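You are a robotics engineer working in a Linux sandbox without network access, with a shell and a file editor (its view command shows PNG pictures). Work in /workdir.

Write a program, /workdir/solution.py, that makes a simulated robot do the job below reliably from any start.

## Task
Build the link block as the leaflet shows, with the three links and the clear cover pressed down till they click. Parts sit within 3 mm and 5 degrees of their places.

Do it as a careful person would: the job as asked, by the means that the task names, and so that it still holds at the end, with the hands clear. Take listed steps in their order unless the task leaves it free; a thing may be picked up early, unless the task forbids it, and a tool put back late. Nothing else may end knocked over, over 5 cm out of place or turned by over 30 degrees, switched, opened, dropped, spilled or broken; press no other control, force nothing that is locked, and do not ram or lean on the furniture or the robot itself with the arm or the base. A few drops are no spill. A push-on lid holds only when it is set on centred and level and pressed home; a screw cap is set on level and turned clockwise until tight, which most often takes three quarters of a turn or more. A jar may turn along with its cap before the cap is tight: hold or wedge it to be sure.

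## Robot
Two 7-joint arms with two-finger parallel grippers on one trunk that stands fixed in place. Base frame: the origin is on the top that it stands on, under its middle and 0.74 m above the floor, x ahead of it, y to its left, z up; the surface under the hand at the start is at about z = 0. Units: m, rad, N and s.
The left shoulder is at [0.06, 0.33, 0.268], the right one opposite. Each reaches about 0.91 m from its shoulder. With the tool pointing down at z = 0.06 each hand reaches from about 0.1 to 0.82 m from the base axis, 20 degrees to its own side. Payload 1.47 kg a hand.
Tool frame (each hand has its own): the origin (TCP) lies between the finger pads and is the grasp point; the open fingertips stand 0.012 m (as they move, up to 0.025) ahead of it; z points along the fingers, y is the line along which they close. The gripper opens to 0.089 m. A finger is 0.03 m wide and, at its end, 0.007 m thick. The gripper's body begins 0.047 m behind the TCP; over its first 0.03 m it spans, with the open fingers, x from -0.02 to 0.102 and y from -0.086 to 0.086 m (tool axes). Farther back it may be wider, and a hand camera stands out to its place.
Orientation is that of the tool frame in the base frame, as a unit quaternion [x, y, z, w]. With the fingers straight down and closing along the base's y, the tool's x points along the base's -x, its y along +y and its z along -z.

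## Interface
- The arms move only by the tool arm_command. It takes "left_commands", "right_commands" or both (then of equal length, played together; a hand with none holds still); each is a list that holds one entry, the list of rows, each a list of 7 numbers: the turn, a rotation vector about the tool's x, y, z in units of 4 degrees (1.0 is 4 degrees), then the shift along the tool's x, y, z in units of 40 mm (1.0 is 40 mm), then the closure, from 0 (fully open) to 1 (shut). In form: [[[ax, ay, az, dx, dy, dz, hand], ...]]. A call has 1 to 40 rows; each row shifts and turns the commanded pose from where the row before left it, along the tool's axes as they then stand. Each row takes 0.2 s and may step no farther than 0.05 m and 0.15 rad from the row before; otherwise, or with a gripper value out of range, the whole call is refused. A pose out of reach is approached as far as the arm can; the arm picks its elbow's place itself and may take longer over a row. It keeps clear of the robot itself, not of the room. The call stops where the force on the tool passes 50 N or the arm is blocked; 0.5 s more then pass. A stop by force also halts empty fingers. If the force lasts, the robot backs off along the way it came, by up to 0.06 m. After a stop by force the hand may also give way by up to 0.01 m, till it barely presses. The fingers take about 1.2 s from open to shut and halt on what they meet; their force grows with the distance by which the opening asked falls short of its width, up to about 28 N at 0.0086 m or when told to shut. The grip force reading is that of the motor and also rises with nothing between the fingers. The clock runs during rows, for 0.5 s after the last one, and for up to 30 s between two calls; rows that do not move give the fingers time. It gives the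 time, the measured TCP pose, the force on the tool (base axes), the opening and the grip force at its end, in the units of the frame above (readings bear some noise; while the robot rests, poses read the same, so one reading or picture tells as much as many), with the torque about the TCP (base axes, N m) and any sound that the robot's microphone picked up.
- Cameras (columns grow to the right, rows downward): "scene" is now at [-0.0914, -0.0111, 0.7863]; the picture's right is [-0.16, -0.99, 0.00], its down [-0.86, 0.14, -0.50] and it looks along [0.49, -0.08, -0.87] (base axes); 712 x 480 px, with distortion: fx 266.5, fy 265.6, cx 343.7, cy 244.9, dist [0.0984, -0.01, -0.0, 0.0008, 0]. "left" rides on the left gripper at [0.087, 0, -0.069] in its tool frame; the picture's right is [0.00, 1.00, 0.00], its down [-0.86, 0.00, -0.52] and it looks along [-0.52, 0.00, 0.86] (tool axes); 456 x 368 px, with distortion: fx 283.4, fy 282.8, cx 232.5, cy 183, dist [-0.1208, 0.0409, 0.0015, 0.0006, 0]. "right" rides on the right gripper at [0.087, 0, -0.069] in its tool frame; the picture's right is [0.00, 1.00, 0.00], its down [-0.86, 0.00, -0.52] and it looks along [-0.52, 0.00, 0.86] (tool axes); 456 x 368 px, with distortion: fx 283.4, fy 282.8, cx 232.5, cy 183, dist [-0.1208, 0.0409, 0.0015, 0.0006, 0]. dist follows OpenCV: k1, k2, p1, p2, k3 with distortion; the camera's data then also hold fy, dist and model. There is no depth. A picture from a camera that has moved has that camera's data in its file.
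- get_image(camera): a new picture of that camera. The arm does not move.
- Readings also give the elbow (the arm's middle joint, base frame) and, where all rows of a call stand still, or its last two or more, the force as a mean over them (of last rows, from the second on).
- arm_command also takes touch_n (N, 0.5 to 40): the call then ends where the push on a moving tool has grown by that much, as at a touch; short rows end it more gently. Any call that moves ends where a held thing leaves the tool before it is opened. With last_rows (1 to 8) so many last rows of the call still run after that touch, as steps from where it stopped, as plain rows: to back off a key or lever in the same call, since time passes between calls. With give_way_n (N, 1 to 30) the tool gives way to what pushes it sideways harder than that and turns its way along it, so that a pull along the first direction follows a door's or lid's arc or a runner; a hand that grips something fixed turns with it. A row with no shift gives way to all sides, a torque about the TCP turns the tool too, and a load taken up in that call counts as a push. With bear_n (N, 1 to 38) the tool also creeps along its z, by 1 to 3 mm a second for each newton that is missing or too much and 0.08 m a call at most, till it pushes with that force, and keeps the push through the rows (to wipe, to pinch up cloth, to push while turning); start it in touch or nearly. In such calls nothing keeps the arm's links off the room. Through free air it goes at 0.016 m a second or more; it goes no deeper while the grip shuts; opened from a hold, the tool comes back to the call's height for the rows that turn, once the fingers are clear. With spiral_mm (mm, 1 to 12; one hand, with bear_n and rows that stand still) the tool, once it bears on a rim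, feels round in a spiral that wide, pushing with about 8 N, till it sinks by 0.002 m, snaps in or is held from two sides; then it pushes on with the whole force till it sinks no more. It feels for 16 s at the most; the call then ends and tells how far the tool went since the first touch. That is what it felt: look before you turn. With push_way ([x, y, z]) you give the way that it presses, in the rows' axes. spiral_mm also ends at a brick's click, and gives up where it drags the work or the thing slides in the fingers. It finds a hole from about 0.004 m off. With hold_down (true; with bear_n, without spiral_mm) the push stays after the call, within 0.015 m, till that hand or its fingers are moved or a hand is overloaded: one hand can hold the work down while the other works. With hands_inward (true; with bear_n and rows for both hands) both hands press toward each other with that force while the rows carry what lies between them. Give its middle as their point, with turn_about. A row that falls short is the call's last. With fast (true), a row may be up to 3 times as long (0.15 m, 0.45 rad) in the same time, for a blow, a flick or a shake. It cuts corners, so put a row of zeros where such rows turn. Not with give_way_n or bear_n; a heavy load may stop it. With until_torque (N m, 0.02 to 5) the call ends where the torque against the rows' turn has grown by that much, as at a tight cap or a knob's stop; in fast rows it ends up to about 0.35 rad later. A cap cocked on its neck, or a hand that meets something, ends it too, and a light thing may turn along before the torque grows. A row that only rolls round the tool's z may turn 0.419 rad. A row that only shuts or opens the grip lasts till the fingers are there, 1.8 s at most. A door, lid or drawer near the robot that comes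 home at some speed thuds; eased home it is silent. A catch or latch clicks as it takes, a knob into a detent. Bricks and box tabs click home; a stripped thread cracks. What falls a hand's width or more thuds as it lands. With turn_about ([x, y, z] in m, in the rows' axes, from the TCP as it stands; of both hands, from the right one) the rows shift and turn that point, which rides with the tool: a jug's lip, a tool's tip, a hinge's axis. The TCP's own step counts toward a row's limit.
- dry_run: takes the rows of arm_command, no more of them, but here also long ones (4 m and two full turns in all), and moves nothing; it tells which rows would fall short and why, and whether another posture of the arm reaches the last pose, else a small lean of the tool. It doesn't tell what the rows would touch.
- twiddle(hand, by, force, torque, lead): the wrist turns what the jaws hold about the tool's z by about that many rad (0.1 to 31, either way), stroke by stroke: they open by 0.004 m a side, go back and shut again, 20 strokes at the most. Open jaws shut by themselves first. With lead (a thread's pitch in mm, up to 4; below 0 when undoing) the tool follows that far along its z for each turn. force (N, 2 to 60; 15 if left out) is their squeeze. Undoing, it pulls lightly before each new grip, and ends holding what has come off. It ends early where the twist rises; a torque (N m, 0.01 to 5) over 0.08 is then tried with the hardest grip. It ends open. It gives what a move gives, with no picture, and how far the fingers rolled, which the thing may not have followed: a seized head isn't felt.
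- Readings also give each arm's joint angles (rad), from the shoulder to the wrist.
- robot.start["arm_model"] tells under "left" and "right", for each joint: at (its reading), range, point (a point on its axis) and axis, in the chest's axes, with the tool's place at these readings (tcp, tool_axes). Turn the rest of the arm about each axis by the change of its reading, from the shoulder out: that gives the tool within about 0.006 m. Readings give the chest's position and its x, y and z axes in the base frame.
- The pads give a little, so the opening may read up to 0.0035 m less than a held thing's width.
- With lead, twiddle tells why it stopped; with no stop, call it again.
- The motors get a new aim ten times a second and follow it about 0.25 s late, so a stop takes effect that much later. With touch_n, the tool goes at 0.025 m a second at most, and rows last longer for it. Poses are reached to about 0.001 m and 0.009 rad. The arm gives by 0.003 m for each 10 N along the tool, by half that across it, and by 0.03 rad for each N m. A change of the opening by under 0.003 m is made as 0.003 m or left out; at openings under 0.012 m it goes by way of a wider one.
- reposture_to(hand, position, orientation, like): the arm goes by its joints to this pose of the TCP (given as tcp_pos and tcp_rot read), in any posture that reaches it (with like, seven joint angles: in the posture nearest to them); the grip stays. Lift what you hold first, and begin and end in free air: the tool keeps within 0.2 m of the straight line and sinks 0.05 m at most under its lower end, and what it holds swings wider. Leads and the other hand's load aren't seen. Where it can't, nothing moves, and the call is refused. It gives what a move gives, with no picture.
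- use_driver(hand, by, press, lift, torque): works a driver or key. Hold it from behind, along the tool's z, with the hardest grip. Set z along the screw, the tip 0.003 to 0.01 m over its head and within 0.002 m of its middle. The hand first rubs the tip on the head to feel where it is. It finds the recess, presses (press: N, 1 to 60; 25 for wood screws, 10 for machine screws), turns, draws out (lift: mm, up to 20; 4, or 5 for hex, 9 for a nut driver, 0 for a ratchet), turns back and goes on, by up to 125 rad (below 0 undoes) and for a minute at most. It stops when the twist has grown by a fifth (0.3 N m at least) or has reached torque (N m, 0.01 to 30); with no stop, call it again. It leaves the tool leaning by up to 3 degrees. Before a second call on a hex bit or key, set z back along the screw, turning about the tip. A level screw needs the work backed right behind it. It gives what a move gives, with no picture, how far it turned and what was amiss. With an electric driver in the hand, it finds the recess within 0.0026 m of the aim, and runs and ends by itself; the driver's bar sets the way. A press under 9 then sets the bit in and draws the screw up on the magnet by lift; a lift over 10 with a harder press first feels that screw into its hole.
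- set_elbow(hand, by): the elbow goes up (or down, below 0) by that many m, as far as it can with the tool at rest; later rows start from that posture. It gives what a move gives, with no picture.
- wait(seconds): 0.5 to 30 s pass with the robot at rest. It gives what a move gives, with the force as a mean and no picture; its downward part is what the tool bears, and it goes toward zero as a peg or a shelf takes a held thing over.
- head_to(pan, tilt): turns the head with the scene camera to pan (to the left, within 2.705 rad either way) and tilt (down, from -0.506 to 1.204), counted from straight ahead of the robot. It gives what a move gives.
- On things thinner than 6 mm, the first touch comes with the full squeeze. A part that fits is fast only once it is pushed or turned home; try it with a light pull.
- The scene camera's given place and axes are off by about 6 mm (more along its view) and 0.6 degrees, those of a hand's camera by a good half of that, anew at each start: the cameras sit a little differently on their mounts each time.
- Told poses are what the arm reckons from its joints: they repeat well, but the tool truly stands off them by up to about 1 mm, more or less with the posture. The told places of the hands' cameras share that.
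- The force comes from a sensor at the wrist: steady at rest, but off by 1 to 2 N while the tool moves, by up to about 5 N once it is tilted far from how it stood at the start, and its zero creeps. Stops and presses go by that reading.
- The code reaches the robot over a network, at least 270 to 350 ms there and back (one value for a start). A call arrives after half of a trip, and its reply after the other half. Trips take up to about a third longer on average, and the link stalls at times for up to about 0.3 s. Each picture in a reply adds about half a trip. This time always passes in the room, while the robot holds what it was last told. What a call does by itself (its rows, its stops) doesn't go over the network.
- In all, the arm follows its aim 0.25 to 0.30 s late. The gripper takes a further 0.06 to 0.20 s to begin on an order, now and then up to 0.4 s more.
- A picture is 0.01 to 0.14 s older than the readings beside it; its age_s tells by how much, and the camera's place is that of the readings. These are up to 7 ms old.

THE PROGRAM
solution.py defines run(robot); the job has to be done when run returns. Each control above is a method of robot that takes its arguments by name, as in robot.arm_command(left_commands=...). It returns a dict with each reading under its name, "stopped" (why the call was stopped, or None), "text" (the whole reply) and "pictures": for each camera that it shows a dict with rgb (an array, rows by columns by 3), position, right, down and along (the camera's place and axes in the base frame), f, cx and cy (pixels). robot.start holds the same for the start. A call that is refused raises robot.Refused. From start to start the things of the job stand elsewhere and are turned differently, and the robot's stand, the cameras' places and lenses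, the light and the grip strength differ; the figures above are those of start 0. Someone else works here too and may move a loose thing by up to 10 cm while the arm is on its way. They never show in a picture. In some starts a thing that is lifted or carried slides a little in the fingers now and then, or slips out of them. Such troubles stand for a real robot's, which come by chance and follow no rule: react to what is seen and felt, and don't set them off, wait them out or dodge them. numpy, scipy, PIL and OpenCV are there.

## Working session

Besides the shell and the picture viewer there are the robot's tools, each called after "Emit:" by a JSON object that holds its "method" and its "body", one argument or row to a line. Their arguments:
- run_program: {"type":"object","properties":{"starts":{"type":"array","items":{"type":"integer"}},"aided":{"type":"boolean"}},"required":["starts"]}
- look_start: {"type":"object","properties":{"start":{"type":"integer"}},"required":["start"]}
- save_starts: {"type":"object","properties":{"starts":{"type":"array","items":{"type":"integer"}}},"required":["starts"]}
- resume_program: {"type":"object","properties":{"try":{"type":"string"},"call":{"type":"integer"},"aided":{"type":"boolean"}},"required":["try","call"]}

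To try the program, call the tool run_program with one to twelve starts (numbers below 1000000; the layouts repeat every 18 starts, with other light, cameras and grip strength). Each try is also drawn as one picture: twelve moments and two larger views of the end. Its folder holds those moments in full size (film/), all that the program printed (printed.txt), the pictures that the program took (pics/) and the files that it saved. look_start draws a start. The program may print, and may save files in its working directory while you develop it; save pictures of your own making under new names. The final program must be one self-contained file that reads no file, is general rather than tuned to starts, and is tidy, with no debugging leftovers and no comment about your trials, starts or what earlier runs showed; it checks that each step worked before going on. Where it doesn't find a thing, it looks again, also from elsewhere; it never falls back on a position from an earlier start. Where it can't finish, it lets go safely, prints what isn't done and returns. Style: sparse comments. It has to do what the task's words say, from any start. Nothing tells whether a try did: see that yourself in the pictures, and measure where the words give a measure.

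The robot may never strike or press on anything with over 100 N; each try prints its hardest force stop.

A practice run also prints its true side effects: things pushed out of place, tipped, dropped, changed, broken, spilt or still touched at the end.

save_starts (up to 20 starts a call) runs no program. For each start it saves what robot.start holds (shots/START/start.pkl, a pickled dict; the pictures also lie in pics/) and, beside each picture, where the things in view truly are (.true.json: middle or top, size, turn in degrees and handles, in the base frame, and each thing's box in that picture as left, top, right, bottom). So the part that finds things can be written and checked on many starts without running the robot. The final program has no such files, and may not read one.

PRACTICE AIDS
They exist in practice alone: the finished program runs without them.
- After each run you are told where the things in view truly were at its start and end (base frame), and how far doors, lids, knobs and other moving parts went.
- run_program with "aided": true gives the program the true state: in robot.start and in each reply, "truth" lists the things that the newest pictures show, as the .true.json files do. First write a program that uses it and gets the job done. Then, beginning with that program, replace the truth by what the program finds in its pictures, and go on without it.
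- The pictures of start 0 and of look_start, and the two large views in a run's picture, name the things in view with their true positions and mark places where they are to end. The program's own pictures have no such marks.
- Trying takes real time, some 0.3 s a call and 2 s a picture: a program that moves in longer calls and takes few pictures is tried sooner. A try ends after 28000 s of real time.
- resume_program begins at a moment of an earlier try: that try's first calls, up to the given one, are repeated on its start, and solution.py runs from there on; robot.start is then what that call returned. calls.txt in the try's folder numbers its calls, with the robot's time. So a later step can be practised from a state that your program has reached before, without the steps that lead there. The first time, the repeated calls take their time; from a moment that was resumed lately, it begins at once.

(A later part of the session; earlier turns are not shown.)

```bash
cd /workdir && cat dev/p2_vision.py
```

```text
# ---------------------------------------------------------------- the things

class Kind:
    """What one sort of thing looks like: convex solids, and marks drawn on upward faces."""

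    def __init__(self, name, solids, step, marks=(), clear=False):
        self.name, self.solids, self.clear = name, solids, clear
        self.corners = np.vstack([solid.corners for solid in solids])
        self.low, self.high = self.corners.min(0), self.corners.max(0)
        self.middle = (self.low + self.high) / 2
        self.radius = np.linalg.norm(self.high - self.middle)
        plain = len(solids) == 1 and len(solids[0].planes) == 6
        self.block = (solids[0] if plain else box(*zip(self.low / MM, self.high / MM))).planes
        spans = [np.linspace(a, b, math.ceil((b - a) / 0.022) + 1) for a, b in zip(self.low, self.high)]
        self.filling = np.array([(*point, 0.002) for point in itertools.product(*spans)])
        edges = [edge for solid in solids for edge in solid.edges]
        for mark in marks:
            mark = np.array(mark) * MM
            edges += [(a, b, UP, -UP) for a, b in zip(mark, np.roll(mark, 1, 0))]
        samples = []
        for a, b, first, second in edges:
            count = max(1, round(np.linalg.norm(b - a) / MM / step))
            samples += [(a + (b - a) * (i + 0.5) / count, unit(b - a), first, second) for i in range(count)]
        self.points, self.tangents, self.first, self.second = np.array(samples).transpose(1, 0, 2)
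        self.sharp = (self.first * self.second).sum(1) < 0.85


def prong(side):
    outline = ((1.6, 36), (8.2, 36), (8.2, 50), (6.3, 50), (1.6, 45.3))
    return Solid([(x, side * y, z) for x in (-6, 6) for y, z in outline], "gold")


def cylinder(radius, bottom, top, colour):
    return Solid(ring(0, 0, bottom, radius) + ring(0, 0, top, radius), colour)


HOLES = [(x, y) for y in (22, -22) for x in (-52, 0, 52)]
TERMINAL = Kind("terminal", [cylinder(7, 0.4, 34, "gold"), box(7, 8.2, (34, 36), "gold"), prong(1), prong(-1)], 1.8)
LINK = Kind("link", [box(1.5, 31, (0, 20), "copper"), box(6.8, 21.8, (18.2, 35.8), "red")], 1.6)
BARRIER = Kind("barrier", [box(2, 34, (0, 74), "blue")], 1.4)
KNOB = Kind("knob", [cylinder(13.3, 91.5, 104.3, "dark")], 4, clear=True)
COVER = Kind("cover", [box(83.1, 43.1, (0, 84)), *KNOB.solids], 4, clear=True)
OPENINGS = [ring(x, y, 28, 7.87, 12) for x, y in HOLES] + [rectangle(x, 0, 28, 2.25, 34.6) for x in (-26, 26)]
BASE = Kind("base", [box(97.4, 51.6, (0, 8.5), "white"), box(80, 40, (8.5, 28), "brown")], 4, OPENINGS)
BOARD = Kind("board", [box(130, 100, (0, 18), "dark")], 8)
LEAFLET = Kind("leaflet", [Solid(rectangle(0, 0, 0, 210, 97) + rectangle(0, 0, 265, 210, 2), "white")], 12)
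PILLAR = Kind("pillar", [Solid(ring(0, 0, 0, 64, 12) + ring(0, 0, 260, 60, 12), "white")], 50)


def assembly(fitted):
    """The base and the parts in it as one kind of thing."""
    solids = [Solid(apply(seat, solid.corners) / MM, solid.colour) for kind, seat in fitted for solid in kind.solids]
    return Kind("base", BASE.solids + solids, 4, OPENINGS)


class Thing:
    def __init__(self, kind, pose, doubtful=True):
        self.kind, self.pose, self.doubtful = kind, pose, doubtful
        self.views = {}

    @property
    def middle(self):
        return apply(self.pose, self.kind.middle)

    @property
    def block(self):
        return moved_planes(self.pose, self.kind.block)

    def bodies(self):
        """The planes of its opaque solids."""
        return [moved_planes(self.pose, solid.planes) for solid in self.kind.solids if solid.colour]


def hidden(eye, points, bodies, margin):
    """Which points lie behind or inside convex bodies that are grown by the margin."""
    out = np.zeros(len(points), bool)
    for planes in bodies:
        distance = planes[:, :3] @ eye + planes[:, 3] - margin
        rate = (points - eye) @ planes[:, :3].T
        at = -distance / np.where(abs(rate) < 1e-12, 1e-12, rate)
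        out |= np.where(rate < 0, at, 0).max(1) < np.where(rate < 0, 1, at).min(1).clip(max=1)
    return out


# ---------------------------------------------------------------- pictures

def finger_solids(width):
    half, tip = width / 2 / MM, fingertip(width) / MM
    solids = []
    for side in (-1, 1):
        pad = [(x, half + y, tip - z) for x in (-15, 15) for y in (0, 7) for z in (0, 42)]
        back = [(x, half + y, tip - z) for x in (-8, 8) for y in (7, 12.5) for z in (7, 42)]
        lever = [(x, y, z) for x in (-18, 18)
                 for y, z in ((half + 1, tip - 42), (half + 19, tip - 36), (46 + 0.9 * half, tip - 72), (62, -75),
                              (6, -50))]
        solids += [Solid(np.array(corners) * (1, side, 1)) for corners in (pad, back, lever)]
    return solids


def sample(image, pixels):
    pixels = pixels.astype(np.float32)
    return cv2.remap(image, pixels[..., 0], pixels[..., 1], cv2.INTER_LINEAR)


def ramp(value, zero, one):
    return np.clip((value - zero) / (one - zero), 0, 1)


def colour_maps(rgb):
    """How much each pixel looks like each colour, with the green mat as the reference."""
    level = np.log(rgb + 8)
    red, blue, light = level[..., 0] - level[..., 1], level[..., 2] - level[..., 1], level.max(2)
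    mat = (red < -0.1) & (blue < -0.04) & (blue > -0.35) & (light > 4)
    if mat.mean() < 0.03:
        red, blue, light = red + 0.16, blue + 0.19, light - 4.85
    else:
        red, blue, light = (channel - np.median(channel[mat]) for channel in (red, blue, light))
    warmth = red + 0.45 * blue
    white = ramp(np.hypot(red - 0.21, blue - 0.08), 0.2, 0.12) * ramp(light, 0, 0.25)
    glare = white * ramp(light, 0.3, 0.5)
    return {
        "gold": np.maximum(ramp(blue, -0.03, -0.18) * ramp(red, 0.08, 0.16) * ramp(warmth, 0.48, 0.36), 0.5 * glare),
        "red": ramp(red, 0.5, 0.66) * ramp(blue, -0.18, -0.08),
        "copper": np.maximum(ramp(warmth, 0.22, 0.38) * ramp(blue, 0.02, -0.08), 0.8 * glare),
        "blue": ramp(blue, 0.24, 0.36),
        "brown": ramp(red, 0.22, 0.29) * ramp(red, 0.72, 0.6) * ramp(blue, -0.15, -0.05),
        "dark": ramp(np.hypot(red - 0.17, blue - 0.15), 0.13, 0.08) * ramp(light, 0.15, -0.05),
        "white": white}


class View:
    """One picture of a hand's camera."""

    def __init__(self, picture, arm):
        self.arm, self.tool = arm, arm.pose
        self.told = shift(*picture["position"])
        self.told[:3, :3] = Rotation.from_matrix(
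            np.array([picture[axis] for axis in ("right", "down", "along")]).T).as_matrix()
        self.focal = np.array([picture["f"], picture.get("fy", picture["f"])])
        self.centre = np.array([picture["cx"], picture["cy"]])
        self.distortion = [*picture.get("dist", ()), 0, 0, 0, 0, 0][:5]
        self.rgb = cv2.GaussianBlur(np.asarray(picture["rgb"], np.float32), (0, 0), 0.6)
        self.colours = colour_maps(self.rgb)
        yellow = (self.colours["gold"] > 0.6).astype(np.uint8)
        blobs = ndimage.label(yellow)[0]
        wide = cv2.distanceTransform(yellow, cv2.DIST_L2, 3) > 0.017 * self.focal[0] / self.told[2, 3]
        self.cloth = np.isin(blobs, blobs[wide])
        self.colours["gold"][ndimage.binary_dilation(self.cloth, iterations=2)] = 0
        self.size = np.array(self.rgb.shape[1::-1])
        self.hand = finger_solids(arm.width)
        self.fingers = [moved_planes(arm.pose, solid.planes) for solid in self.hand]
        if gap(arm.pose, arm.other.pose)[0] < 0.35:
            self.fingers += [moved_planes(arm.other.pose, solid.planes) for solid in finger_solids(arm.other.width)]

    @property
    def pose(self):
        return self.told @ self.arm.camera_fix

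    def project(self, points):
        local = apply(inverse(self.pose), points)
        depth = np.maximum(local[..., 2], 1e-6)
        x, y = local[..., 0] / depth, local[..., 1] / depth
        k1, k2, p1, p2, k3 = self.distortion
        r2 = np.minimum(x * x + y * y, 2.0)
        scale = 1 + r2 * (k1 + r2 * (k2 + r2 * k3))
        bent = np.stack([x * scale + 2 * p1 * x * y + p2 * (r2 + 2 * x * x),
                         y * scale + p1 * (r2 + 2 * y * y) + 2 * p2 * x * y], -1)
        return np.where(r2[..., None] < 2, bent * self.focal + self.centre, -999.0)

    def inside(self, pixels, border=0):
        return ((pixels > border) & (pixels < self.size - 1 - border)).all(-1)

    def sight(self, things):
        """A mask of the pixels that neither the fingers, nor a yellow cloth, nor the things cover."""
        mask = (~self.cloth).astype(np.float32)
        shapes = [(self.tool, solid) for solid in self.hand]
        shapes += [(thing.pose, solid) for thing in things for solid in thing.kind.solids if solid.colour]
        for pose, solid in shapes:
            ends = np.array([edge[:2] for edge in solid.edges])
            pixels = self.project(apply(pose, np.linspace(ends[:, 0], ends[:, 1], 24).reshape(-1, 3)))
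            pixels = pixels[pixels[:, 0] > -999]
            if len(pixels) > 2:
                cv2.fillConvexPoly(mask, cv2.convexHull(pixels.round().astype(np.int32)), 0)
        return cv2.erode(mask, np.ones((5, 5)))

    def edges(self, thing, bodies, reach):
        """Points on the thing's visible edges, their pixel rates, and the picture's edges across each."""
        kind, eye = thing.kind, self.pose[:3, 3]
        sight = unit(apply(inverse(thing.pose), eye) - kind.points)
        first, second = (kind.first * sight).sum(1), (kind.second * sight).sum(1)
        facing = np.minimum(first, second) > 0.12
        if kind.clear:
            facing |= (np.maximum(first, second) < -0.12) & (kind.points[:, 2] < 0.09)
        use = np.flatnonzero((first * second < 0) | kind.sharp & facing)
        points = apply(thing.pose, kind.points[use])
        pixels = self.project(points)
        keep = self.inside(pixels, reach + 2)
        keep[keep] = ~(hidden(eye, points[keep], thing.bodies(), -0.2 * MM)
                       | hidden(eye, points[keep], bodies, MM) | hidden(eye, points[keep], self.fingers, 1.5 * MM))
        points, pixels, use = points[keep], pixels[keep], use[keep]
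        steps = np.arange(-reach - 1, reach + 1.1, 0.5)
        if not len(points):
            return points, points, *np.zeros((2, 0, len(steps) - 4))
        rates = (self.project(points[:, None] + 1e-5 * np.eye(3)) - pixels[:, None]) / 1e-5
        along = unit(np.einsum("nij,ni->nj", rates, kind.tangents[use] @ thing.pose[:3, :3].T))
        across = along[:, ::-1] * (1, -1)
        rays = pixels[:, None] + steps[:, None] * across[:, None]
        profile = sum(sample(self.rgb, rays + side * along[:, None]) for side in (-1.2, 0, 1.2)) / 3
        slope = np.linalg.norm(profile[:, 2:] - profile[:, :-2], axis=2)
        before, middle, after = slope[:, :-2], slope[:, 1:-1], slope[:, 2:]
        peak = (middle > before) & (middle >= after)
        offsets = steps[2:-2] + 0.25 * (before - after) / np.where(peak, before + after - 2 * middle, np.inf)
        faint = (1.5 + 0.012 * profile[:, 2:-2].mean(2)) * (1 if kind.clear else 2.5)
        strength = peak * middle ** 2 / (middle ** 2 + faint ** 2) * np.sqrt(middle / (middle.max(1, keepdims=True) + 1e-6))
        return points, np.einsum("nij,nj->ni", rates, across), offsets, strength


def bodies_near(thing, things):
    return [planes for other in things if other is not thing
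            and np.linalg.norm(other.middle - thing.middle) < other.kind.radius + thing.kind.radius + 0.1
            for planes in other.bodies()]


def support(thing, views, others=(), both_ways=False):
    """The share of the thing's edge points that meet an edge in the pictures;
    with both_ways, the lesser share of those that fix it along its x and along its y."""
    bodies = bodies_near(thing, others)
    found = [view.edges(thing, bodies, 2)[1:] for view in views]
    rates, offsets, strength = (np.vstack(column) for column in zip(*found))
    hits = (strength * np.exp(-0.5 * (offsets / 0.8) ** 2)).max(1, initial=0)
    weights = (unit(rates) @ thing.pose[:3, :2]) ** 2 if both_ways else np.ones((len(hits), 1))
    return (hits @ weights / (weights.sum(0) + 1)).min()


def refine(things, views, spread, reaches=(4, 2, 1.5), others=(), axes=np.eye(3), lens=None):
    """Fits things to the pictures' edges. Spread (mm, degrees) tells how far each may move along and about the axes;
    lens tells the same for the views' camera."""
    spreads = np.array([spread] * len(things) + [lens or [0] * 6], float) * np.repeat([MM, math.pi / 180], 3)
    free = np.flatnonzero(spreads)
    stiffness = np.diag(spreads.ravel()[free] ** -2.0)
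    total = np.zeros(len(free))
    for reach in reaches:
        rows, offsets, strengths = [], [], []
        for index, thing in enumerate(things):
            bodies = bodies_near(thing, [*things, *others])
            for view in views:
                points, rates, offset, strength = view.edges(thing, bodies, math.ceil(reach + 1))
                row = np.zeros((len(points), *spreads.shape))
                row[:, index] = np.hstack([rates @ axes, np.cross(points - thing.middle, rates) @ axes])
                camera = view.pose
                row[:, -1] = -np.hstack([rates @ camera[:3, :3], np.cross(points - camera[:3, 3], rates) @ camera[:3, :3]])
                rows.append(row.reshape(len(points), spreads.size)[:, free])
                offsets.append(offset)
                strengths.append(strength)
        rows, offsets, strengths = np.vstack(rows), np.vstack(offsets), np.vstack(strengths)
        step = np.zeros(len(free))
        for width in np.geomspace(0.7, 0.35, 10) * reach:
            weights = strengths * np.exp(-0.5 * ((offsets - (rows @ step)[:, None]) / width) ** 2)
            weights /= weights.sum(1, keepdims=True) + 0.15
            normal = rows.T @ (rows * weights.sum(1)[:, None]) / 4 + stiffness
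            step = np.linalg.solve(normal, rows.T @ (weights * offsets).sum(1) / 4 - stiffness @ total)
        total += step
        steps = np.zeros(spreads.shape)
        steps.flat[free] = step
        for thing, move in zip(things, steps):
            middle = thing.middle
            thing.pose = shift(*middle + axes @ move[:3]) @ spin(axes @ move[3:]) @ shift(*-middle) @ thing.pose
        if lens:
            views[0].arm.camera_fix = views[0].arm.camera_fix @ shift(*steps[-1, :3]) @ spin(steps[-1, 3:])
```

```bash
cd /workdir && cat dev/p3_find.py
```

```text
# ---------------------------------------------------------------- finding things

TABLE = (0.04, -0.66), (0.66, 0.56)


def cloud(xs, ys, zs):
    spans = [span if isinstance(span, tuple) else sorted({-span, span}) for span in (xs, ys, zs)]
    return list(itertools.product(*spans))


# Where each sort of thing has a colour (weights above 0) and where it has not.
TEMPLATES = {
    TERMINAL: [("gold", 0.5, cloud(3, 3, (6, 16, 27))), ("gold", 0.5, cloud(4, 5, (38, 46))),
               ("gold", -0.5, ring(0, 0, 10, 16, 6) + ring(0, 0, 42, 17, 6))],
    LINK: [("red", 0.85, cloud(3.5, (-18, -6, 6, 18), (22, 32))), ("copper", 0.25, cloud(0, (-27, -9, 9, 27), (4, 14))),
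           ("red", -0.6, cloud(13, 10, (27,)) + cloud(0, 28, (30,)) + cloud(0, 10, (11, 43)))],
    BARRIER: [("blue", 1.0, cloud(0, (-30, -10, 10, 30), (20, 45, 70))),
              ("blue", -0.5, cloud(8, 20, (72,)) + cloud(0, 41, (30, 66)) + cloud(0, 20, (82,)))],
    BASE: [("brown", 0.6, cloud((-73, -38, -13, 13, 38, 73), (-34, 0, 34), (28,))),
           ("white", 0.4, cloud(90, (-25, 0, 25), (8,)) + cloud((-60, -20, 20, 60), 47, (8,))),
           ("brown", -0.5, cloud(88, (-25, 0, 25), (28,)) + cloud((-60, -20, 20, 60), 48, (28,)))],
    BOARD: [("dark", 1.0, cloud(124, (-80, -30, 30, 80), (18,)) + cloud((-110, -55, 0, 55, 110), (-94, 0, 94), (18,))),
            ("dark", -0.8, cloud(138, (-80, -30, 30, 80), (12,)) + cloud((-110, -55, 0, 55, 110), 108, (12,)))],
    LEAFLET: [("white", 1.0, cloud((-200, -100, 0, 100, 200), (-94,), (8,)) + cloud((-200, 0, 200), (-80,), (48,))),
              ("white", -0.8, cloud((-200, -100, 0, 100, 200), (-108,), (0,)) + cloud(222, (-90, -80), (32,)))],
    COVER: [("lengthwise", 0.6, cloud((-72, -48, -24, 0, 24, 48, 72), 43, (0, 84))),
            ("crosswise", 0.4, cloud(83, (-33, -11, 11, 33), (0, 84))),
            ("upward", 0.4, cloud(83, 43, (10, 31, 53, 74)))]}

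# The ways in which each can rest: its tilt, how far it is sunk into a board, and the turn after which it looks alike.
RESTS = {
    TERMINAL: [(turn("x", 0), 0, 15), (turn("x", 0), 14, 15), (turn("y", 90), 0, 360), (turn("x", 180), 0, 15)],
    LINK: [(turn("y", 0), 0, 180), (turn("y", 0), 14, 180), (turn("y", 90), 0, 360), (turn("y", 180), 0, 180)],
    BARRIER: [(turn("y", 0), 14, 180), (turn("y", 0), 0, 180), (turn("y", 90), 0, 180)],
    COVER: ([(turn("x", angle), 0, 180) for angle in (0, 90, 180)] + [(turn("y", 90), 0, 180)]
            + [(turn("x", angle), 0, 360) for angle in (79, 146, 169)]
            + [(turn("y", 164), 0, 360), (turn("y", 10) @ turn("x", 90), 0, 360)])}

SURE = {TERMINAL: 0.9, LINK: 0.85, BARRIER: 1.0, COVER: 1.15, BASE: 0.35, BOARD: 0.45, LEAFLET: 0.35}


class Scan:
    """What all views show on level slices over an area, fine enough for one kind of thing."""

    def __init__(self, kind, views, known, area):
        self.cell = cell = float(np.clip(kind.radius / 14, 0.003, 0.006 if kind is not COVER else 0.0035))
        self.views, self.border = views, math.ceil((kind.radius + 0.025) / cell) + 1
        spans = [np.arange(low - self.border * cell, high + self.border * cell, cell) for low, high in zip(*area)]
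        self.grid = np.stack(np.meshgrid(*spans, indexing="ij"), -1)
        self.places = self.cut(self.grid)
        self.masks = [view.sight([thing for thing in known if thing.kind is not BOARD]) for view in views]
        self.slices = {}

    def cut(self, image, i=0, j=0):
        return image[self.border + i:image.shape[0] - self.border + i, self.border + j:image.shape[1] - self.border + j]

    def slice(self, colour, level):
        """The mean of a colour over the views; with no colour, the edges' direction as a doubled angle."""
        if (colour, level) not in self.slices:
            points = np.dstack([self.grid, np.full(self.grid.shape[:2], level * self.cell)])
            total, count = 0, 0.3 if colour else 1.0
            for view, mask in zip(self.views, self.masks):
                pixels = view.project(points)
                seen = sample(mask, pixels)
                if colour:
                    total = total + seen * sample(view.colours[colour], pixels)
                else:
                    seen = cv2.erode(seen, np.ones((3, 3)))
                    image = sample(view.rgb, pixels)
                    slope = cv2.Sobel(image, -1, 0, 1) + 1j * cv2.Sobel(image, -1, 1, 0)
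                    total = total - seen * (slope ** 2).sum(2) / ((abs(slope) ** 2).sum(2) + 1200)
                count = count + seen
            self.slices[colour, level] = total / count
        return self.slices[colour, level]

    def score(self, template, pose):
        total = np.zeros(self.places.shape[:2], np.float32)
        for colour, weight, points in template:
            factor = weight / len(points)
            if colour in DIRECTIONS:
                x, y, z = pose[:3, DIRECTIONS.index(colour)]
                if abs(z) > 0.5:
                    continue
                colour, factor = None, factor * complex(x, -y) ** 2
            cells = np.round(apply(pose, np.array(points) * MM) / self.cell).astype(int)
            total += (factor * sum(self.cut(self.slice(colour, k), i, j) for i, j, k in cells)).real
        return total


DIRECTIONS = "lengthwise", "crosswise", "upward"


def ground_levels(places, known):
    """The heights that a thing may rest on, each with the places where it is found."""
    levels = {0: np.ones(places.shape[:2], bool)}
    for thing in known:
        if thing.kind in (BOARD, BASE):
            local = abs((places - thing.pose[:2, 3]) @ thing.pose[:2, :2]) - thing.kind.high[:2]
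            top = round(thing.kind.high[2] / MM)
            levels[0] &= local.max(-1) > -0.01
            levels[top] = levels.get(top, False) | (local.max(-1) < 0.008)
    return levels


def resting(kind, tilt):
    """The pose in which a thing so tilted stands on the table at the origin."""
    pose = tilt @ shift(*-kind.middle)
    return raised(pose, -apply(pose, kind.corners)[:, 2].min())


def guesses(kind, views, known, count, area=TABLE):
    """Rough poses from the template, the best first."""
    scan, found = Scan(kind, views, known, area), []
    for tilt, sunk, span in RESTS.get(kind, [(np.eye(4), 0, 360 if kind is LEAFLET else 180)]):
        rest = resting(kind, tilt)
        yaws = np.linspace(0, span, math.ceil(math.radians(span) * kind.radius / scan.cell / 1.5), endpoint=False)
        for level, allowed in ground_levels(scan.places, known if kind in RESTS else []).items():
            if sunk and level != 18 or not allowed.any():
                continue
            poses = [flat(0, 0, (level - sunk) * MM, yaw) @ rest for yaw in yaws]
            scores = np.array([scan.score(TEMPLATES[kind], pose) for pose in poses]) * allowed
            best = scores.max(0)
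            peaks = (best == ndimage.maximum_filter(best, int(0.8 * kind.radius / scan.cell))) & (best > 0.05)
            found += [(best[i, j], shift(*scan.places[i, j]) @ poses[scores[:, i, j].argmax()])
                      for i, j in np.argwhere(peaks)]
    found.sort(key=lambda entry: -entry[0])
    return found[:count]


def tumbled(kind, views, known, count, area):
    """Rough poses in any attitude, also on top of other things, the best first."""
    scan, found = Scan(kind, views, known, area), []
    for attitude in Rotation.random(500, random_state=0).as_rotvec():
        poses = [raised(resting(kind, spin(attitude)), height) for height in np.arange(0, 0.09, 0.006)]
        scores = np.array([scan.score(TEMPLATES[kind], pose) for pose in poses])
        level, i, j = np.unravel_index(scores.argmax(), scores.shape)
        found.append((scores.max(), shift(*scan.places[i, j]) @ poses[level]))
    return sorted(found, key=lambda entry: -entry[0])[:count]


def colour_match(thing, views, others=()):
    """How well the colours at the thing's place fit its template."""
    bodies, total = bodies_near(thing, others), 0.0
    for colour, weight, points in TEMPLATES[thing.kind]:
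        points, values = apply(thing.pose, np.array(points) * MM), []
        for view in views:
            pixels = view.project(points)
            seen = view.inside(pixels) & ~hidden(view.pose[:3, 3], points, bodies + view.fingers, MM)
            values += list(sample(view.colours[colour], pixels[None])[0][seen])
        total += weight * sum(values) / (len(values) + 0.1 * len(points))
    return total


def turned(pose, point, rotation):
    return pose @ shift(*point) @ rotation @ shift(*-np.array(point))


def variants(kind, pose):
    """The poses that the template cannot tell from this one."""
    if kind is TERMINAL and abs(pose[2, 2]) > 0.7:
        return [pose @ turn("z", angle) for angle in range(0, 180, 30)]
    if kind is TERMINAL:
        return [turned(pose, kind.middle, turn("x", flip) @ turn("z", angle)) for flip in (0, 180) for angle in (0, 90)]
    if kind is BARRIER and pose[2, 2] < -0.1:
        return [turned(pose, kind.middle, turn("x", 180))]
    if kind is COVER:
        ends = (0, 90, 180, 270) if abs(pose[2, 0]) < 0.7 else (0, 180)
        return [turned(pose, (0, 0, 0.0425), turn("x", angle)) for angle in ends]
    return [pose]


def quality(thing, views, others=()):
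    if thing.kind is COVER:
        return 1.6 * support(thing, views, others) + 0.8 * support(Thing(KNOB, thing.pose), views, others)
    return support(thing, views, others) + colour_match(thing, views, others)


def best_fit(kind, starts, views, spread, others, measure=quality, axes=np.eye(3)):
    """The score and the pose of the best fit from several first poses."""
    fits = []
    for pose in starts:
        thing = Thing(kind, pose)
        refine([thing], views, spread, (7, 4, 2, 1.5), others, axes)
        fits.append((measure(thing, views, others), thing.pose))
    return max(fits, key=lambda fit: fit[0])


def around(pose, step):
    return [shift(x, y) @ pose for x, y in ((0, 0), (step, 0), (-step, 0), (0, step), (0, -step))]


def settle(kind, pose, views, others):
    """The best fit near a rough pose; it leans only where that clearly fits better."""
    fits = []
    for variant in variants(kind, pose):
        thing = Thing(kind, variant)
        refine([thing], views, (6, 6, 6, 4, 4, 6) if kind is COVER else (5, 5, 0, 0, 0, 15), (5, 3, 1.5), others)
        fits.append((quality(thing, views, others), thing))
    score, thing = max(fits, key=lambda fit: fit[0])
    if len(views) > 2 and kind in RESTS:
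        leaning = Thing(kind, thing.pose)
        refine([leaning], views, (4, 4, 4, 8, 8, 8), (4, 3, 1.5), others)
        bonus = quality(leaning, views, others) - (0.0 if kind is COVER else 0.08)
        if bonus > score:
            return bonus, leaning
    return score, thing


def overlap(first, second):
    """Whether two things would take up the same room."""
    def core(thing):
        return apply(thing.pose, thing.kind.middle + 0.5 * (thing.kind.corners - thing.kind.middle))
    return any((core(a) @ b.block[:, :3].T + b.block[:, 3]).max(1).min() < 0 for a, b in ((first, second), (second, first)))


def apart(things, known):
    """Those of the things that overlap neither an earlier one nor a known one of their kind."""
    kept = []
    for thing in things:
        if not any(other.kind is thing.kind and overlap(thing, other) for other in [*kept, *known]):
            kept.append(thing)
    return kept


def find(kind, views, known, count, hints=()):
    """The parts of a kind that show clearly, the surest first, and the places that may hold further ones."""
    rough = [Thing(kind, pose) for _, pose in guesses(kind, views, known, 3 + 5 * count)]
    fits = [settle(kind, pose, views, known) for pose in [*(thing.pose for thing in rough), *hints]]
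    for score, thing in fits: thing.score = score  # DEV
    clear = apart([thing for score, thing in sorted(fits, key=lambda fit: -fit[0]) if score > SURE[kind]], known)
    return clear, apart(rough, [*clear, *known])


def identify(part, views, known):
    """The score and the pose of what close views show at the part's place, however it lies."""
    kind, area = part.kind, (part.middle[:2] - 0.035, part.middle[:2] + 0.035)
    starts = [part.pose] + [pose for _, pose in guesses(kind, views, known, 16 if kind is COVER else 5, area)]
    fits = [settle(kind, pose, views, known) for pose in starts]
    fits.append(settle(kind, max(fits, key=lambda fit: fit[0])[1].pose, views, known))
    fits = [(score, thing.pose) for score, thing in fits]
    if kind is not COVER:
        for _, rough in tumbled(kind, views, known, 8, area):
            score, pose = best_fit(kind, variants(kind, rough), views, (5, 5, 5, 12, 12, 12), known)
            fits.append((score - 0.1, pose))
    return max((fit for fit in fits if apart([Thing(kind, fit[1])], known)), key=lambda fit: fit[0], default=(0, None))


def find_large(kind, views, known, count):
    rough = guesses(kind, views, known, 3 * count)
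    return apart([Thing(kind, pose) for score, pose in rough if score > SURE[kind]], [])[:count]


def label_contrast(base, views):
    """How much more the base's -y side shows the pale label than its +y side."""
    total = 0.0
    for view, side in itertools.product(views, (-1, 1)):
        eye = view.pose[:3, 3]
        if side * unit(apply(inverse(base.pose), eye) - (0, side * 0.04, 0.017))[1] < 0.25:
            continue
        spots = np.array([-70, -62, -54, 54, 62, 70, *range(-36, 37, 8)])
        points = apply(base.pose, np.array([(x, side * 40, 17) for x in spots]) * MM)
        pixels = view.project(points)
        seen = view.inside(pixels, 2) & ~hidden(eye, points, view.fingers, MM)
        label, plain = seen & (abs(spots) < 42), seen & (abs(spots) > 42)
        if label.sum() > 4 and plain.sum() > 2:
            light = np.log(sample(view.rgb, pixels[None])[0][:, 1] + 8)
            total -= side * (np.median(light[label]) - np.median(light[plain]) - 0.15)
    return total
```

```bash
cd /workdir && cat dev/p4_arm.py
```

```text
# ---------------------------------------------------------------- arms

FULL_WIDTH = 0.0888
FOOT_RADIUS = 0.077
SAG = 0.008  # how far a load may slide down between the fingers
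WORKING_RANGE = np.array([(-2.2, 2.2), (-2, 2), (-1.8, 1.8), (0, 3.2), (-2.3, 2.3), (-0.9, 3), (-3.1, 3.1)])
CAMERA_MOUNT = shift(0.087, 0, -0.069) @ turn("y", -31.2) @ turn("z", 90)


def fingertip(width):
    return math.sqrt(0.055 ** 2 - (width / 2 - 0.0092) ** 2) - 0.0295


def hand_spheres(width):
    """Spheres (x, y, z, radius) that fill the gripper; the fingers come first."""
    half, tip = width / 2 / MM, fingertip(width) / MM
    one_side = [(x, half + 3.5, tip - z, 3.7) for x in (-11.7, -4, 4, 11.7) for z in (3.3, 11, 19, 28, 37)]
    one_side += [(x, half + 9, tip - z, 4) for x in (-4.5, 4.5) for z in (11, 20, 30)]
    one_side += [(x, half + 11, tip - 46, 9) for x in (-6, 6)]
    one_side += [(0, half + 24, tip - 58, 10), (0, 46 + 0.6 * half, tip - 70 - 0.15 * half, 13)]
    one_side += [(0, 35, -67, 23), (0, 26, -100, 31)]
    middle = [(0, 0, -68, 23), (0, 0, -100, 33), (0, 0, -140, 44), (-42, 0, -96, 20), (-42, 0, -116, 20),
              (87, 0, -76, 22), (58, 0, -100, 13)]
    return np.array([(x, side * y, z, r) for x, y, z, r in one_side for side in (-1, 1)] + middle) * MM


def clearance(spheres, blocks, floor=0.0):
    """Least room between spheres (..., n, 4) and convex blocks (k, 6, 4) or the floor."""
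    room = spheres[..., 2] - floor
    if len(blocks):
        outside = spheres[..., :3] @ blocks[..., :3].reshape(-1, 3).T + blocks[..., 3].ravel()
        room = np.minimum(room, outside.reshape(*room.shape, -1, 6).max(-1).min(-1))
    return (room - spheres[..., 3]).min(-1)


def carried(poses, spheres):
    poses = np.asarray(poses)
    centres = spheres[:, :3] @ poses[:, :3, :3].transpose(0, 2, 1) + poses[:, None, :3, 3]
    return np.concatenate([centres, np.broadcast_to(spheres[:, 3:], (*centres.shape[:2], 1))], -1)


def sphere_gap(first, second):
    distance = np.linalg.norm(first[..., None, :3] - second[:, :3], axis=-1)
    return (distance - first[..., None, 3] - second[:, 3]).min((-1, -2))


def line(start, end, step=0.045, degrees=8.0, long_way=False):
    """Poses from start to end; the tool rolls about its own axis while that axis swings."""
    relative = inverse(start) @ end
    axis = np.cross(UP, relative[:3, 2])
    swing = unit(axis) * math.atan2(np.linalg.norm(axis), relative[2, 2])
    roll = heading((spin(-swing) @ relative)[:3, 0])
    if long_way:
        roll -= math.copysign(360, roll)
    way = end[:3, 3] - start[:3, 3]
    sweep = math.hypot(roll, math.degrees(np.linalg.norm(swing)))
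    count = max(1, math.ceil(np.linalg.norm(way) / step), math.ceil(sweep / degrees))
    return [shift(*way * t) @ start @ spin(swing * t) @ turn("z", roll * t) for t in np.arange(1, count + 1) / count]


def polyline(poses, **options):
    return [pose for a, b in zip(poses, poses[1:]) for pose in line(a, b, **options)]


def between(first, second):
    return np.linspace(first, second, max(6, int(abs(second - first).max() / 0.06)))


class Arm:
    """One arm: its kinematics, its readings and its plain moves."""

    def __init__(self, robot, name):
        self.robot, self.name = robot, name
        start = robot.start
        model = start["arm_model"][name]
        chest = shift(*start["chest position"])
        chest[:3, :3] = np.array(start["chest axes"]).T
        self.zero = np.array(model["at"])
        self.limits = np.clip(model["range"], WORKING_RANGE[:, :1], WORKING_RANGE[:, 1:])
        self.points = apply(chest, model["point"])
        self.axes = unit(np.array(model["axis"]) @ chest[:3, :3].T)
        self.twists = np.zeros((7, 4, 4))
        self.twists[:, :3, :3] = np.cross(np.eye(3), self.axes[:, None])
        self.twists[:, :3, 3] = np.cross(self.points, self.axes)
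        self.rest = shift(*model["tcp"])
        self.rest[:3, :3] = Rotation.from_matrix(np.array(model["tool_axes"]).T).as_matrix()
        self.rest = chest @ self.rest
        self.foot = self.points[0, :2]
        self.side = math.copysign(1, self.foot[1])
        self.camera_fix = np.eye(4)
        self.other = None
        self.held = self.grip = None
        self.misses = 0
        self.refused = []
        self.closure = 0.0
        self.heard = ""
        self.read(start)
        self.aim = self.pose
        self.parking = 0.3, 0.57 * self.side, 0.32
        self.parked = self.postures(pointing_down(self.parking))[0]

    def read(self, reply):
        name = self.name
        self.pose = shift(*reply[name + "_tcp_pos"])
        self.pose[:3, :3] = Rotation.from_quat(reply[name + "_tcp_rot"]).as_matrix()
        self.joints = np.array(reply[name + "_joint angles"])
        self.width = reply[name + "_gripper_width"]
        self.force = np.array(reply[name + "_ft_force"])
        self.torque = np.array(reply[name + "_ft_torque"])

    def chain(self, joints):
        """Tool poses, joint points and joint axes for many postures."""
        angles = (np.atleast_2d(joints) - self.zero)[..., None, None]
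        links = np.eye(4) + np.sin(angles) * self.twists + (1 - np.cos(angles)) * (self.twists @ self.twists)
        for i in range(1, 7):
            links[:, i] = links[:, i - 1] @ links[:, i]
        points = (links[..., :3, :3] @ self.points[..., None])[..., 0] + links[..., :3, 3]
        axes = (links[..., :3, :3] @ self.axes[..., None])[..., 0]
        return links[:, 6] @ self.rest, points, axes

    def solve(self, goal, joints, rounds):
        """Moves postures to the goal by least joint motion, as the arm itself does."""
        joints = np.array(joints, float, ndmin=2)
        for left in range(rounds, -1, -1):
            tools, points, axes = self.chain(joints)
            error = np.hstack([goal[:3, 3] - tools[:, :3, 3], rotvec(goal @ tools.transpose(0, 2, 1))])
            reached = abs(error).max(1) < 5e-4
            if reached.all() or not left:
                return joints, reached
            jacobian = np.concatenate([np.cross(axes, tools[:, None, :3, 3] - points), axes], 2)
            square = jacobian.transpose(0, 2, 1) @ jacobian + 2e-5 * np.eye(6)
            step = (jacobian @ np.linalg.solve(square, error[..., None]))[..., 0]
            joints += step * np.minimum(1, 0.5 / np.maximum(abs(step).max(1, keepdims=True), 1e-9))

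    def trace(self, joints, poses):
        """Postures along a path of rows, or None if the arm cannot follow it freely."""
        out, least = [joints], min(0.04, self.slack(joints) - 0.01)
        for pose in poses:
            joints, reached = self.solve(pose, joints, 4)
            if not reached[0] or self.slack(joints[0]) < least or abs(joints[0] - out[-1]).max() > 0.5:
                return None
            out.append(joints[0])
        return np.array(out)

    def slack(self, joints):
        """How far postures are within the working range; the wrist bends backward only while it is hardly rolled."""
        wrist = np.maximum(joints[..., 5] - 0.1, 1.0 - abs(joints[..., 4]))
        return np.minimum(wrist, np.minimum(joints - self.limits[:, 0], self.limits[:, 1] - joints).min(-1))

    def strain(self, joints):
        """How poor postures are: a low elbow, a joint near its end, a straight elbow or wrist."""
        joints = np.atleast_2d(joints)
        elbow = self.chain(joints)[1][:, 3, 2]
        return (8 * np.maximum(0, 0.48 - elbow) + 5 * np.maximum(0, 0.25 - self.slack(joints))
                + 3 * np.maximum(0, 0.9 - joints[:, 3]) + 1.5 * np.maximum(0, 0.45 - joints[:, 5]))

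    def postures(self, goal):
        """Postures that reach the goal, the best first."""
        bearing = math.radians(heading(goal[:2, 3] - self.foot)) * self.axes[0, 2]
        seeds = [(bearing - 0.8 * twist, -0.4, twist, 2.3, roll, bend, 0)
                 for twist in (-0.9, -0.4, 0, 0.4, 0.9) for roll, bend in ((0, 1), (1.4, 1), (-1.4, 1), (0, -0.4))]
        joints, reached = self.solve(goal, seeds, 18)
        joints[:, 0::2] = wrap(joints[:, 0::2], 2 * math.pi)
        joints = joints[reached & (self.slack(joints) > 0.06)]
        cost = self.strain(joints) + 0.3 * abs(joints[:, 2]) + 0.1 * abs(joints[:, 0])
        return joints[np.argsort(cost)]

    def body(self, joints, width):
        """Spheres of the arm's links and of its hand."""
        tools, points, _ = self.chain(joints)
        shoulder, elbow, wrist, flange = (points[:, i] for i in (1, 3, 4, 6))
        centres = [0.5 * (shoulder + elbow), elbow, 0.7 * elbow + 0.3 * wrist, 0.35 * elbow + 0.65 * wrist, wrist,
                   flange - 0.09 * tools[:, :3, 2], flange - 0.035 * tools[:, :3, 2]]
        radii = np.tile([[0.14], [0.105], [0.085], [0.075], [0.07], [0.055], [0.05]], (len(tools), 1, 1))
        return np.concatenate([np.stack(centres, 1), radii], -1), carried(tools, hand_spheres(width))

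    def trunk_room(self, spheres):
        """Room between spheres and both arms' feet and the camera mast."""
        rooms = []
        for centre, radius, top in ((self.foot, FOOT_RADIUS, 0.3), (self.other.foot, FOOT_RADIUS, 0.3),
                                    ((-0.03, 0.0), 0.075, 0.8)):
            beside = np.linalg.norm(spheres[..., :2] - centre, axis=-1)
            rooms.append(np.hypot(beside, np.maximum(0, spheres[..., 2] - top)) - radius - spheres[..., 3])
        return np.min(rooms, 0).min(-1)

    def fits(self, joints, blocks, margin, width=None, other=None):
        """Whether all postures keep the arm and its load clear; other is the second arm's posture."""
        links, hand = self.body(joints, self.width if width is None else width)
        if self.trunk_room(hand).min() < 0 or self.trunk_room(links[:, 4:]).min() < -0.02:
            return False
        if clearance(links, blocks).min() < 0.01 or clearance(hand, blocks).min() < margin:
            return False
        if other is not None:
            their_links, their_hand = (part[0] for part in self.other.body(other, self.other.width))
            if min(sphere_gap(links, np.vstack([their_links, their_hand])).min(),
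                   sphere_gap(hand, their_links).min(), sphere_gap(hand, their_hand).min()) < 0.008:
                return False
        return True

    def send(self, poses, **options):
        """Plays rows through the poses and returns the last reply."""
        for first in range(0, len(poses), 40):
            rows = []
            for pose in poses[first:first + 40]:
                step = inverse(self.aim) @ pose
                rows.append([*map(float, np.degrees(rotvec(step)) / 4), *map(float, step[:3, 3] / 0.04),
                             self.closure])
                self.aim = pose
            try:
                reply = self.robot.arm_command(**{self.name + "_commands": [rows]}, **options)
            except self.robot.Refused as refusal:
                raise Trouble(f"the {self.name} arm refused a move: {refusal}") from None
            self.take_in(reply, bool(options))
            if reply["stopped"]:
                break
        return reply

    def take_in(self, reply, pressed=False):
        self.read(reply)
        self.other.read(reply)
        self.heard += str(reply.get("heard") or "")
        distance, angle = gap(self.aim, self.pose)
        if pressed or reply["stopped"] or distance > 2 * MM or angle > 1.2:
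            self.aim = self.pose

    def follow(self, poses):
        reply = self.send(poses)
        if not reply["stopped"] and 2 * MM < gap(poses[-1], self.pose)[0] < 0.03:
            reply = self.send(line(self.aim, poses[-1]))
        if reply["stopped"] or gap(poses[-1], self.pose)[0] > 0.012:
            raise Trouble(f"the {self.name} hand did not get where it should: {reply['stopped']}")

    def move(self, *poses, step=0.045):
        self.follow(polyline([self.aim, *poses], step=step))

    def repose(self, joints, goal=None):
        goal = self.chain(joints)[0][0] if goal is None else goal
        try:
            reply = self.robot.reposture_to(
                hand=self.name, position=goal[:3, 3].tolist(), like=joints.tolist(),
                orientation=Rotation.from_matrix(goal[:3, :3]).as_quat().tolist())
        except self.robot.Refused:
            note('REFUSED', self.joints.round(2).tolist(), joints.round(2).tolist())  # DEV
            self.refused += [joints, self.joints] if len(self.refused) > 1 else [joints]
            return False
        self.aim = goal
        self.take_in(reply)
        if reply["stopped"]:
            raise Trouble(f"the {self.name} arm was stopped: {reply['stopped']}")
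        return True

    def set_width(self, width):
        self.closure = float(np.clip(1 - width / FULL_WIDTH, 0, 1))
        return self.send([self.aim])

    def feel(self, newtons, *poses):
        """Goes slowly through the poses from where the tool really is; tells whether it met something."""
        self.aim = self.pose
        return bool(self.send(polyline([self.aim, *poses], step=0.005), touch_n=newtons)["stopped"])

    def press(self, newtons, rows=6, **options):
        """Bears straight down."""
        return self.send([self.aim] * rows, bear_n=newtons, push_way=(-self.aim[2, :3]).tolist(), **options)

    def load(self):
        """What the hand holds, placed in the room: a list of one thing or none."""
        return [Thing(self.held.kind, self.pose @ self.held.pose)] if self.held else []

    def check_hold(self):
        if self.held and self.width < 0.5 * self.grip.width:
            name, self.held = self.held.kind.name, None
            raise Trouble(f"the {name} has left the fingers")

    def look(self):
        return View(self.robot.get_image(camera=self.name)["pictures"][self.name], self)

    # Travel

    def passable(self, joints, blocks):
        if not self.fits(joints, blocks, 0.008, other=self.other.joints):
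            return False
        if not self.held:
            return True
        load = carried(self.chain(joints)[0] @ self.held.pose, self.held.kind.filling)
        return (min(clearance(load, blocks).min(), clearance(load - (0, 0, SAG, 0), blocks).min()) > 0.008
                and self.trunk_room(load).min() > -0.006)

    def goes_on(self, joints, goal, onward, strain=9.0):
        trace = self.trace(joints, polyline([goal, *onward]))
        return (trace is not None and self.strain(trace).max() < strain
                and self.fits(trace, np.zeros((0, 6, 4)), -1.0))

    def effort(self, poses, blocks, width, alone=True):
        """The strain of following the poses in a good posture; infinite if there is none."""
        for joints in self.postures(poses[0])[:5]:
            trace = self.trace(joints, polyline(poses))
            if trace is not None and self.fits(trace, blocks, -1.0, width, self.other.parked if alone else None):
                return self.strain(trace).max()
        return math.inf

    def row_way(self, goal, onward, blocks):
        """A path of rows to the goal that is clear and ends in a good posture."""
        low = max(self.aim[2, 3], goal[2, 3])
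        for height in (None, low, low + 0.04, low + 0.1):
            ends = [pose if height is None else raised(pose, height - pose[2, 3]) for pose in (self.aim, goal)]
            for long_way in (False, True):
                poses = line(*ends, long_way=long_way)
                if ends[0][2, 3] > self.aim[2, 3] + MM:
                    poses = line(self.aim, ends[0]) + poses
                if ends[1][2, 3] > goal[2, 3] + MM:
                    poses += line(ends[1], goal)
                trace = self.trace(self.joints, poses) if len(poses) < 40 else None
                if trace is None:
                    continue
                limit = max(0.5, self.strain(self.joints)[0] + 0.1) if len(poses) < 8 else 0.5
                if (self.strain(trace[-1])[0] < limit and self.passable(trace[1:], blocks)
                        and self.goes_on(trace[-1], goal, onward, limit + 0.5)):
                    return poses
        return None

    def swing_ok(self, first, second, blocks):
        """Whether the straight way in joint space is clear and stays near the tool's straight line."""
        if any(min(abs(first - joints).max(), abs(second - joints).max()) < 0.03 for joints in self.refused):
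            return False
        joints = between(first, second)
        places = self.chain(joints)[0][:, :3, 3]
        straight = np.linspace(places[0], places[-1], len(places))
        return (joints[:, 5].min() > 0.35 and np.linalg.norm(places - straight, axis=1).max() < 0.17
                and places[:, 2].min() > min(places[0, 2], places[-1, 2]) - 0.04
                and self.passable(joints[1:], blocks))

    def lifted(self, joints, blocks):
        """Clear steps up and toward the middle of the arm's range, each with the posture that it leads to."""
        pose = self.chain(joints)[0][0]
        outward = backed(pose, 0.15)[:2, 3] - self.foot
        pull = unit(outward) * (np.clip(np.linalg.norm(outward), 0.28, 0.38) - np.linalg.norm(outward))
        high = max(0.12, 0.34 - pose[2, 3])
        level = spin(unit(np.cross(UP, pose[:3, 2])) * math.acos(min(1, -pose[2, 2])))
        upright = shift(*pose[:3, 3]) @ level @ shift(*-pose[:3, 3])
        options = [([], joints)]
        for steps in ([shift(z=0.06)], [shift(*pull, 0.03)], [shift(z=0.06), shift(*pull, 0.09)],
                      [shift(z=0.11), shift(*pull, high)], [shift(z=0.06), shift(*pull, 0.12) @ upright]):
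            trace = self.trace(joints, polyline([pose] + [step @ pose for step in steps]))
            if trace is not None and self.passable(trace[1:], blocks):
                options.append((steps, trace[-1]))
        return options

    def swing(self, goal, target, blocks):
        """Goes to the target posture: rows out, joint moves across, rows in. False if there is no way."""
        def routes(first, last):
            mean = (first + last) / 2
            high = np.array([mean[0] + 0.8 * mean[2], -0.42, 0, 2.05, 0, 1.45, mean[6]])
            return [first, last], [first, mean, last], [first, high, last]

        ends = self.lifted(target, blocks)
        for _ in range(5):
            starts = self.lifted(self.joints, blocks)
            pairs = sorted(itertools.product(range(len(starts)), range(len(ends))), key=sum)
            ways = ((starts[i][0], stops, ends[j][0]) for i, j in pairs for stops in routes(starts[i][1], ends[j][1]))
            for out, stops, into in ways:
                if all(self.swing_ok(a, b, blocks) for a, b in zip(stops, stops[1:])):
                    break
            else:
                return False
            if out:
                self.move(*[step @ self.aim for step in out])
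            poses = [step @ goal for step in into[::-1]] + [goal]
            if all(self.repose(joints) for joints in stops[1:-1]) and self.repose(stops[-1], poses[0]):
                if into:
                    self.move(*poses[1:])
                return True
        return False

    def travel(self, goal, blocks, onward=()):
        """Goes through free air to the goal, in a posture from which the onward poses can be followed."""
        self.refused = []
        poses = self.row_way(goal, onward, blocks)
        if poses:
            return self.follow(poses)
        postures = self.postures(goal)
        cost = 0.4 * np.arange(len(postures)) ** 0.5 + 0.3 * abs(postures - self.joints).max(1, initial=0)
        for target in postures[np.argsort(cost + self.strain(postures))][:12]:
            if self.goes_on(target, goal, onward) and self.passable(target, blocks) and self.swing(goal, target, blocks):
                return
        raise NoWay(f"the {self.name} hand finds no clear way")
```

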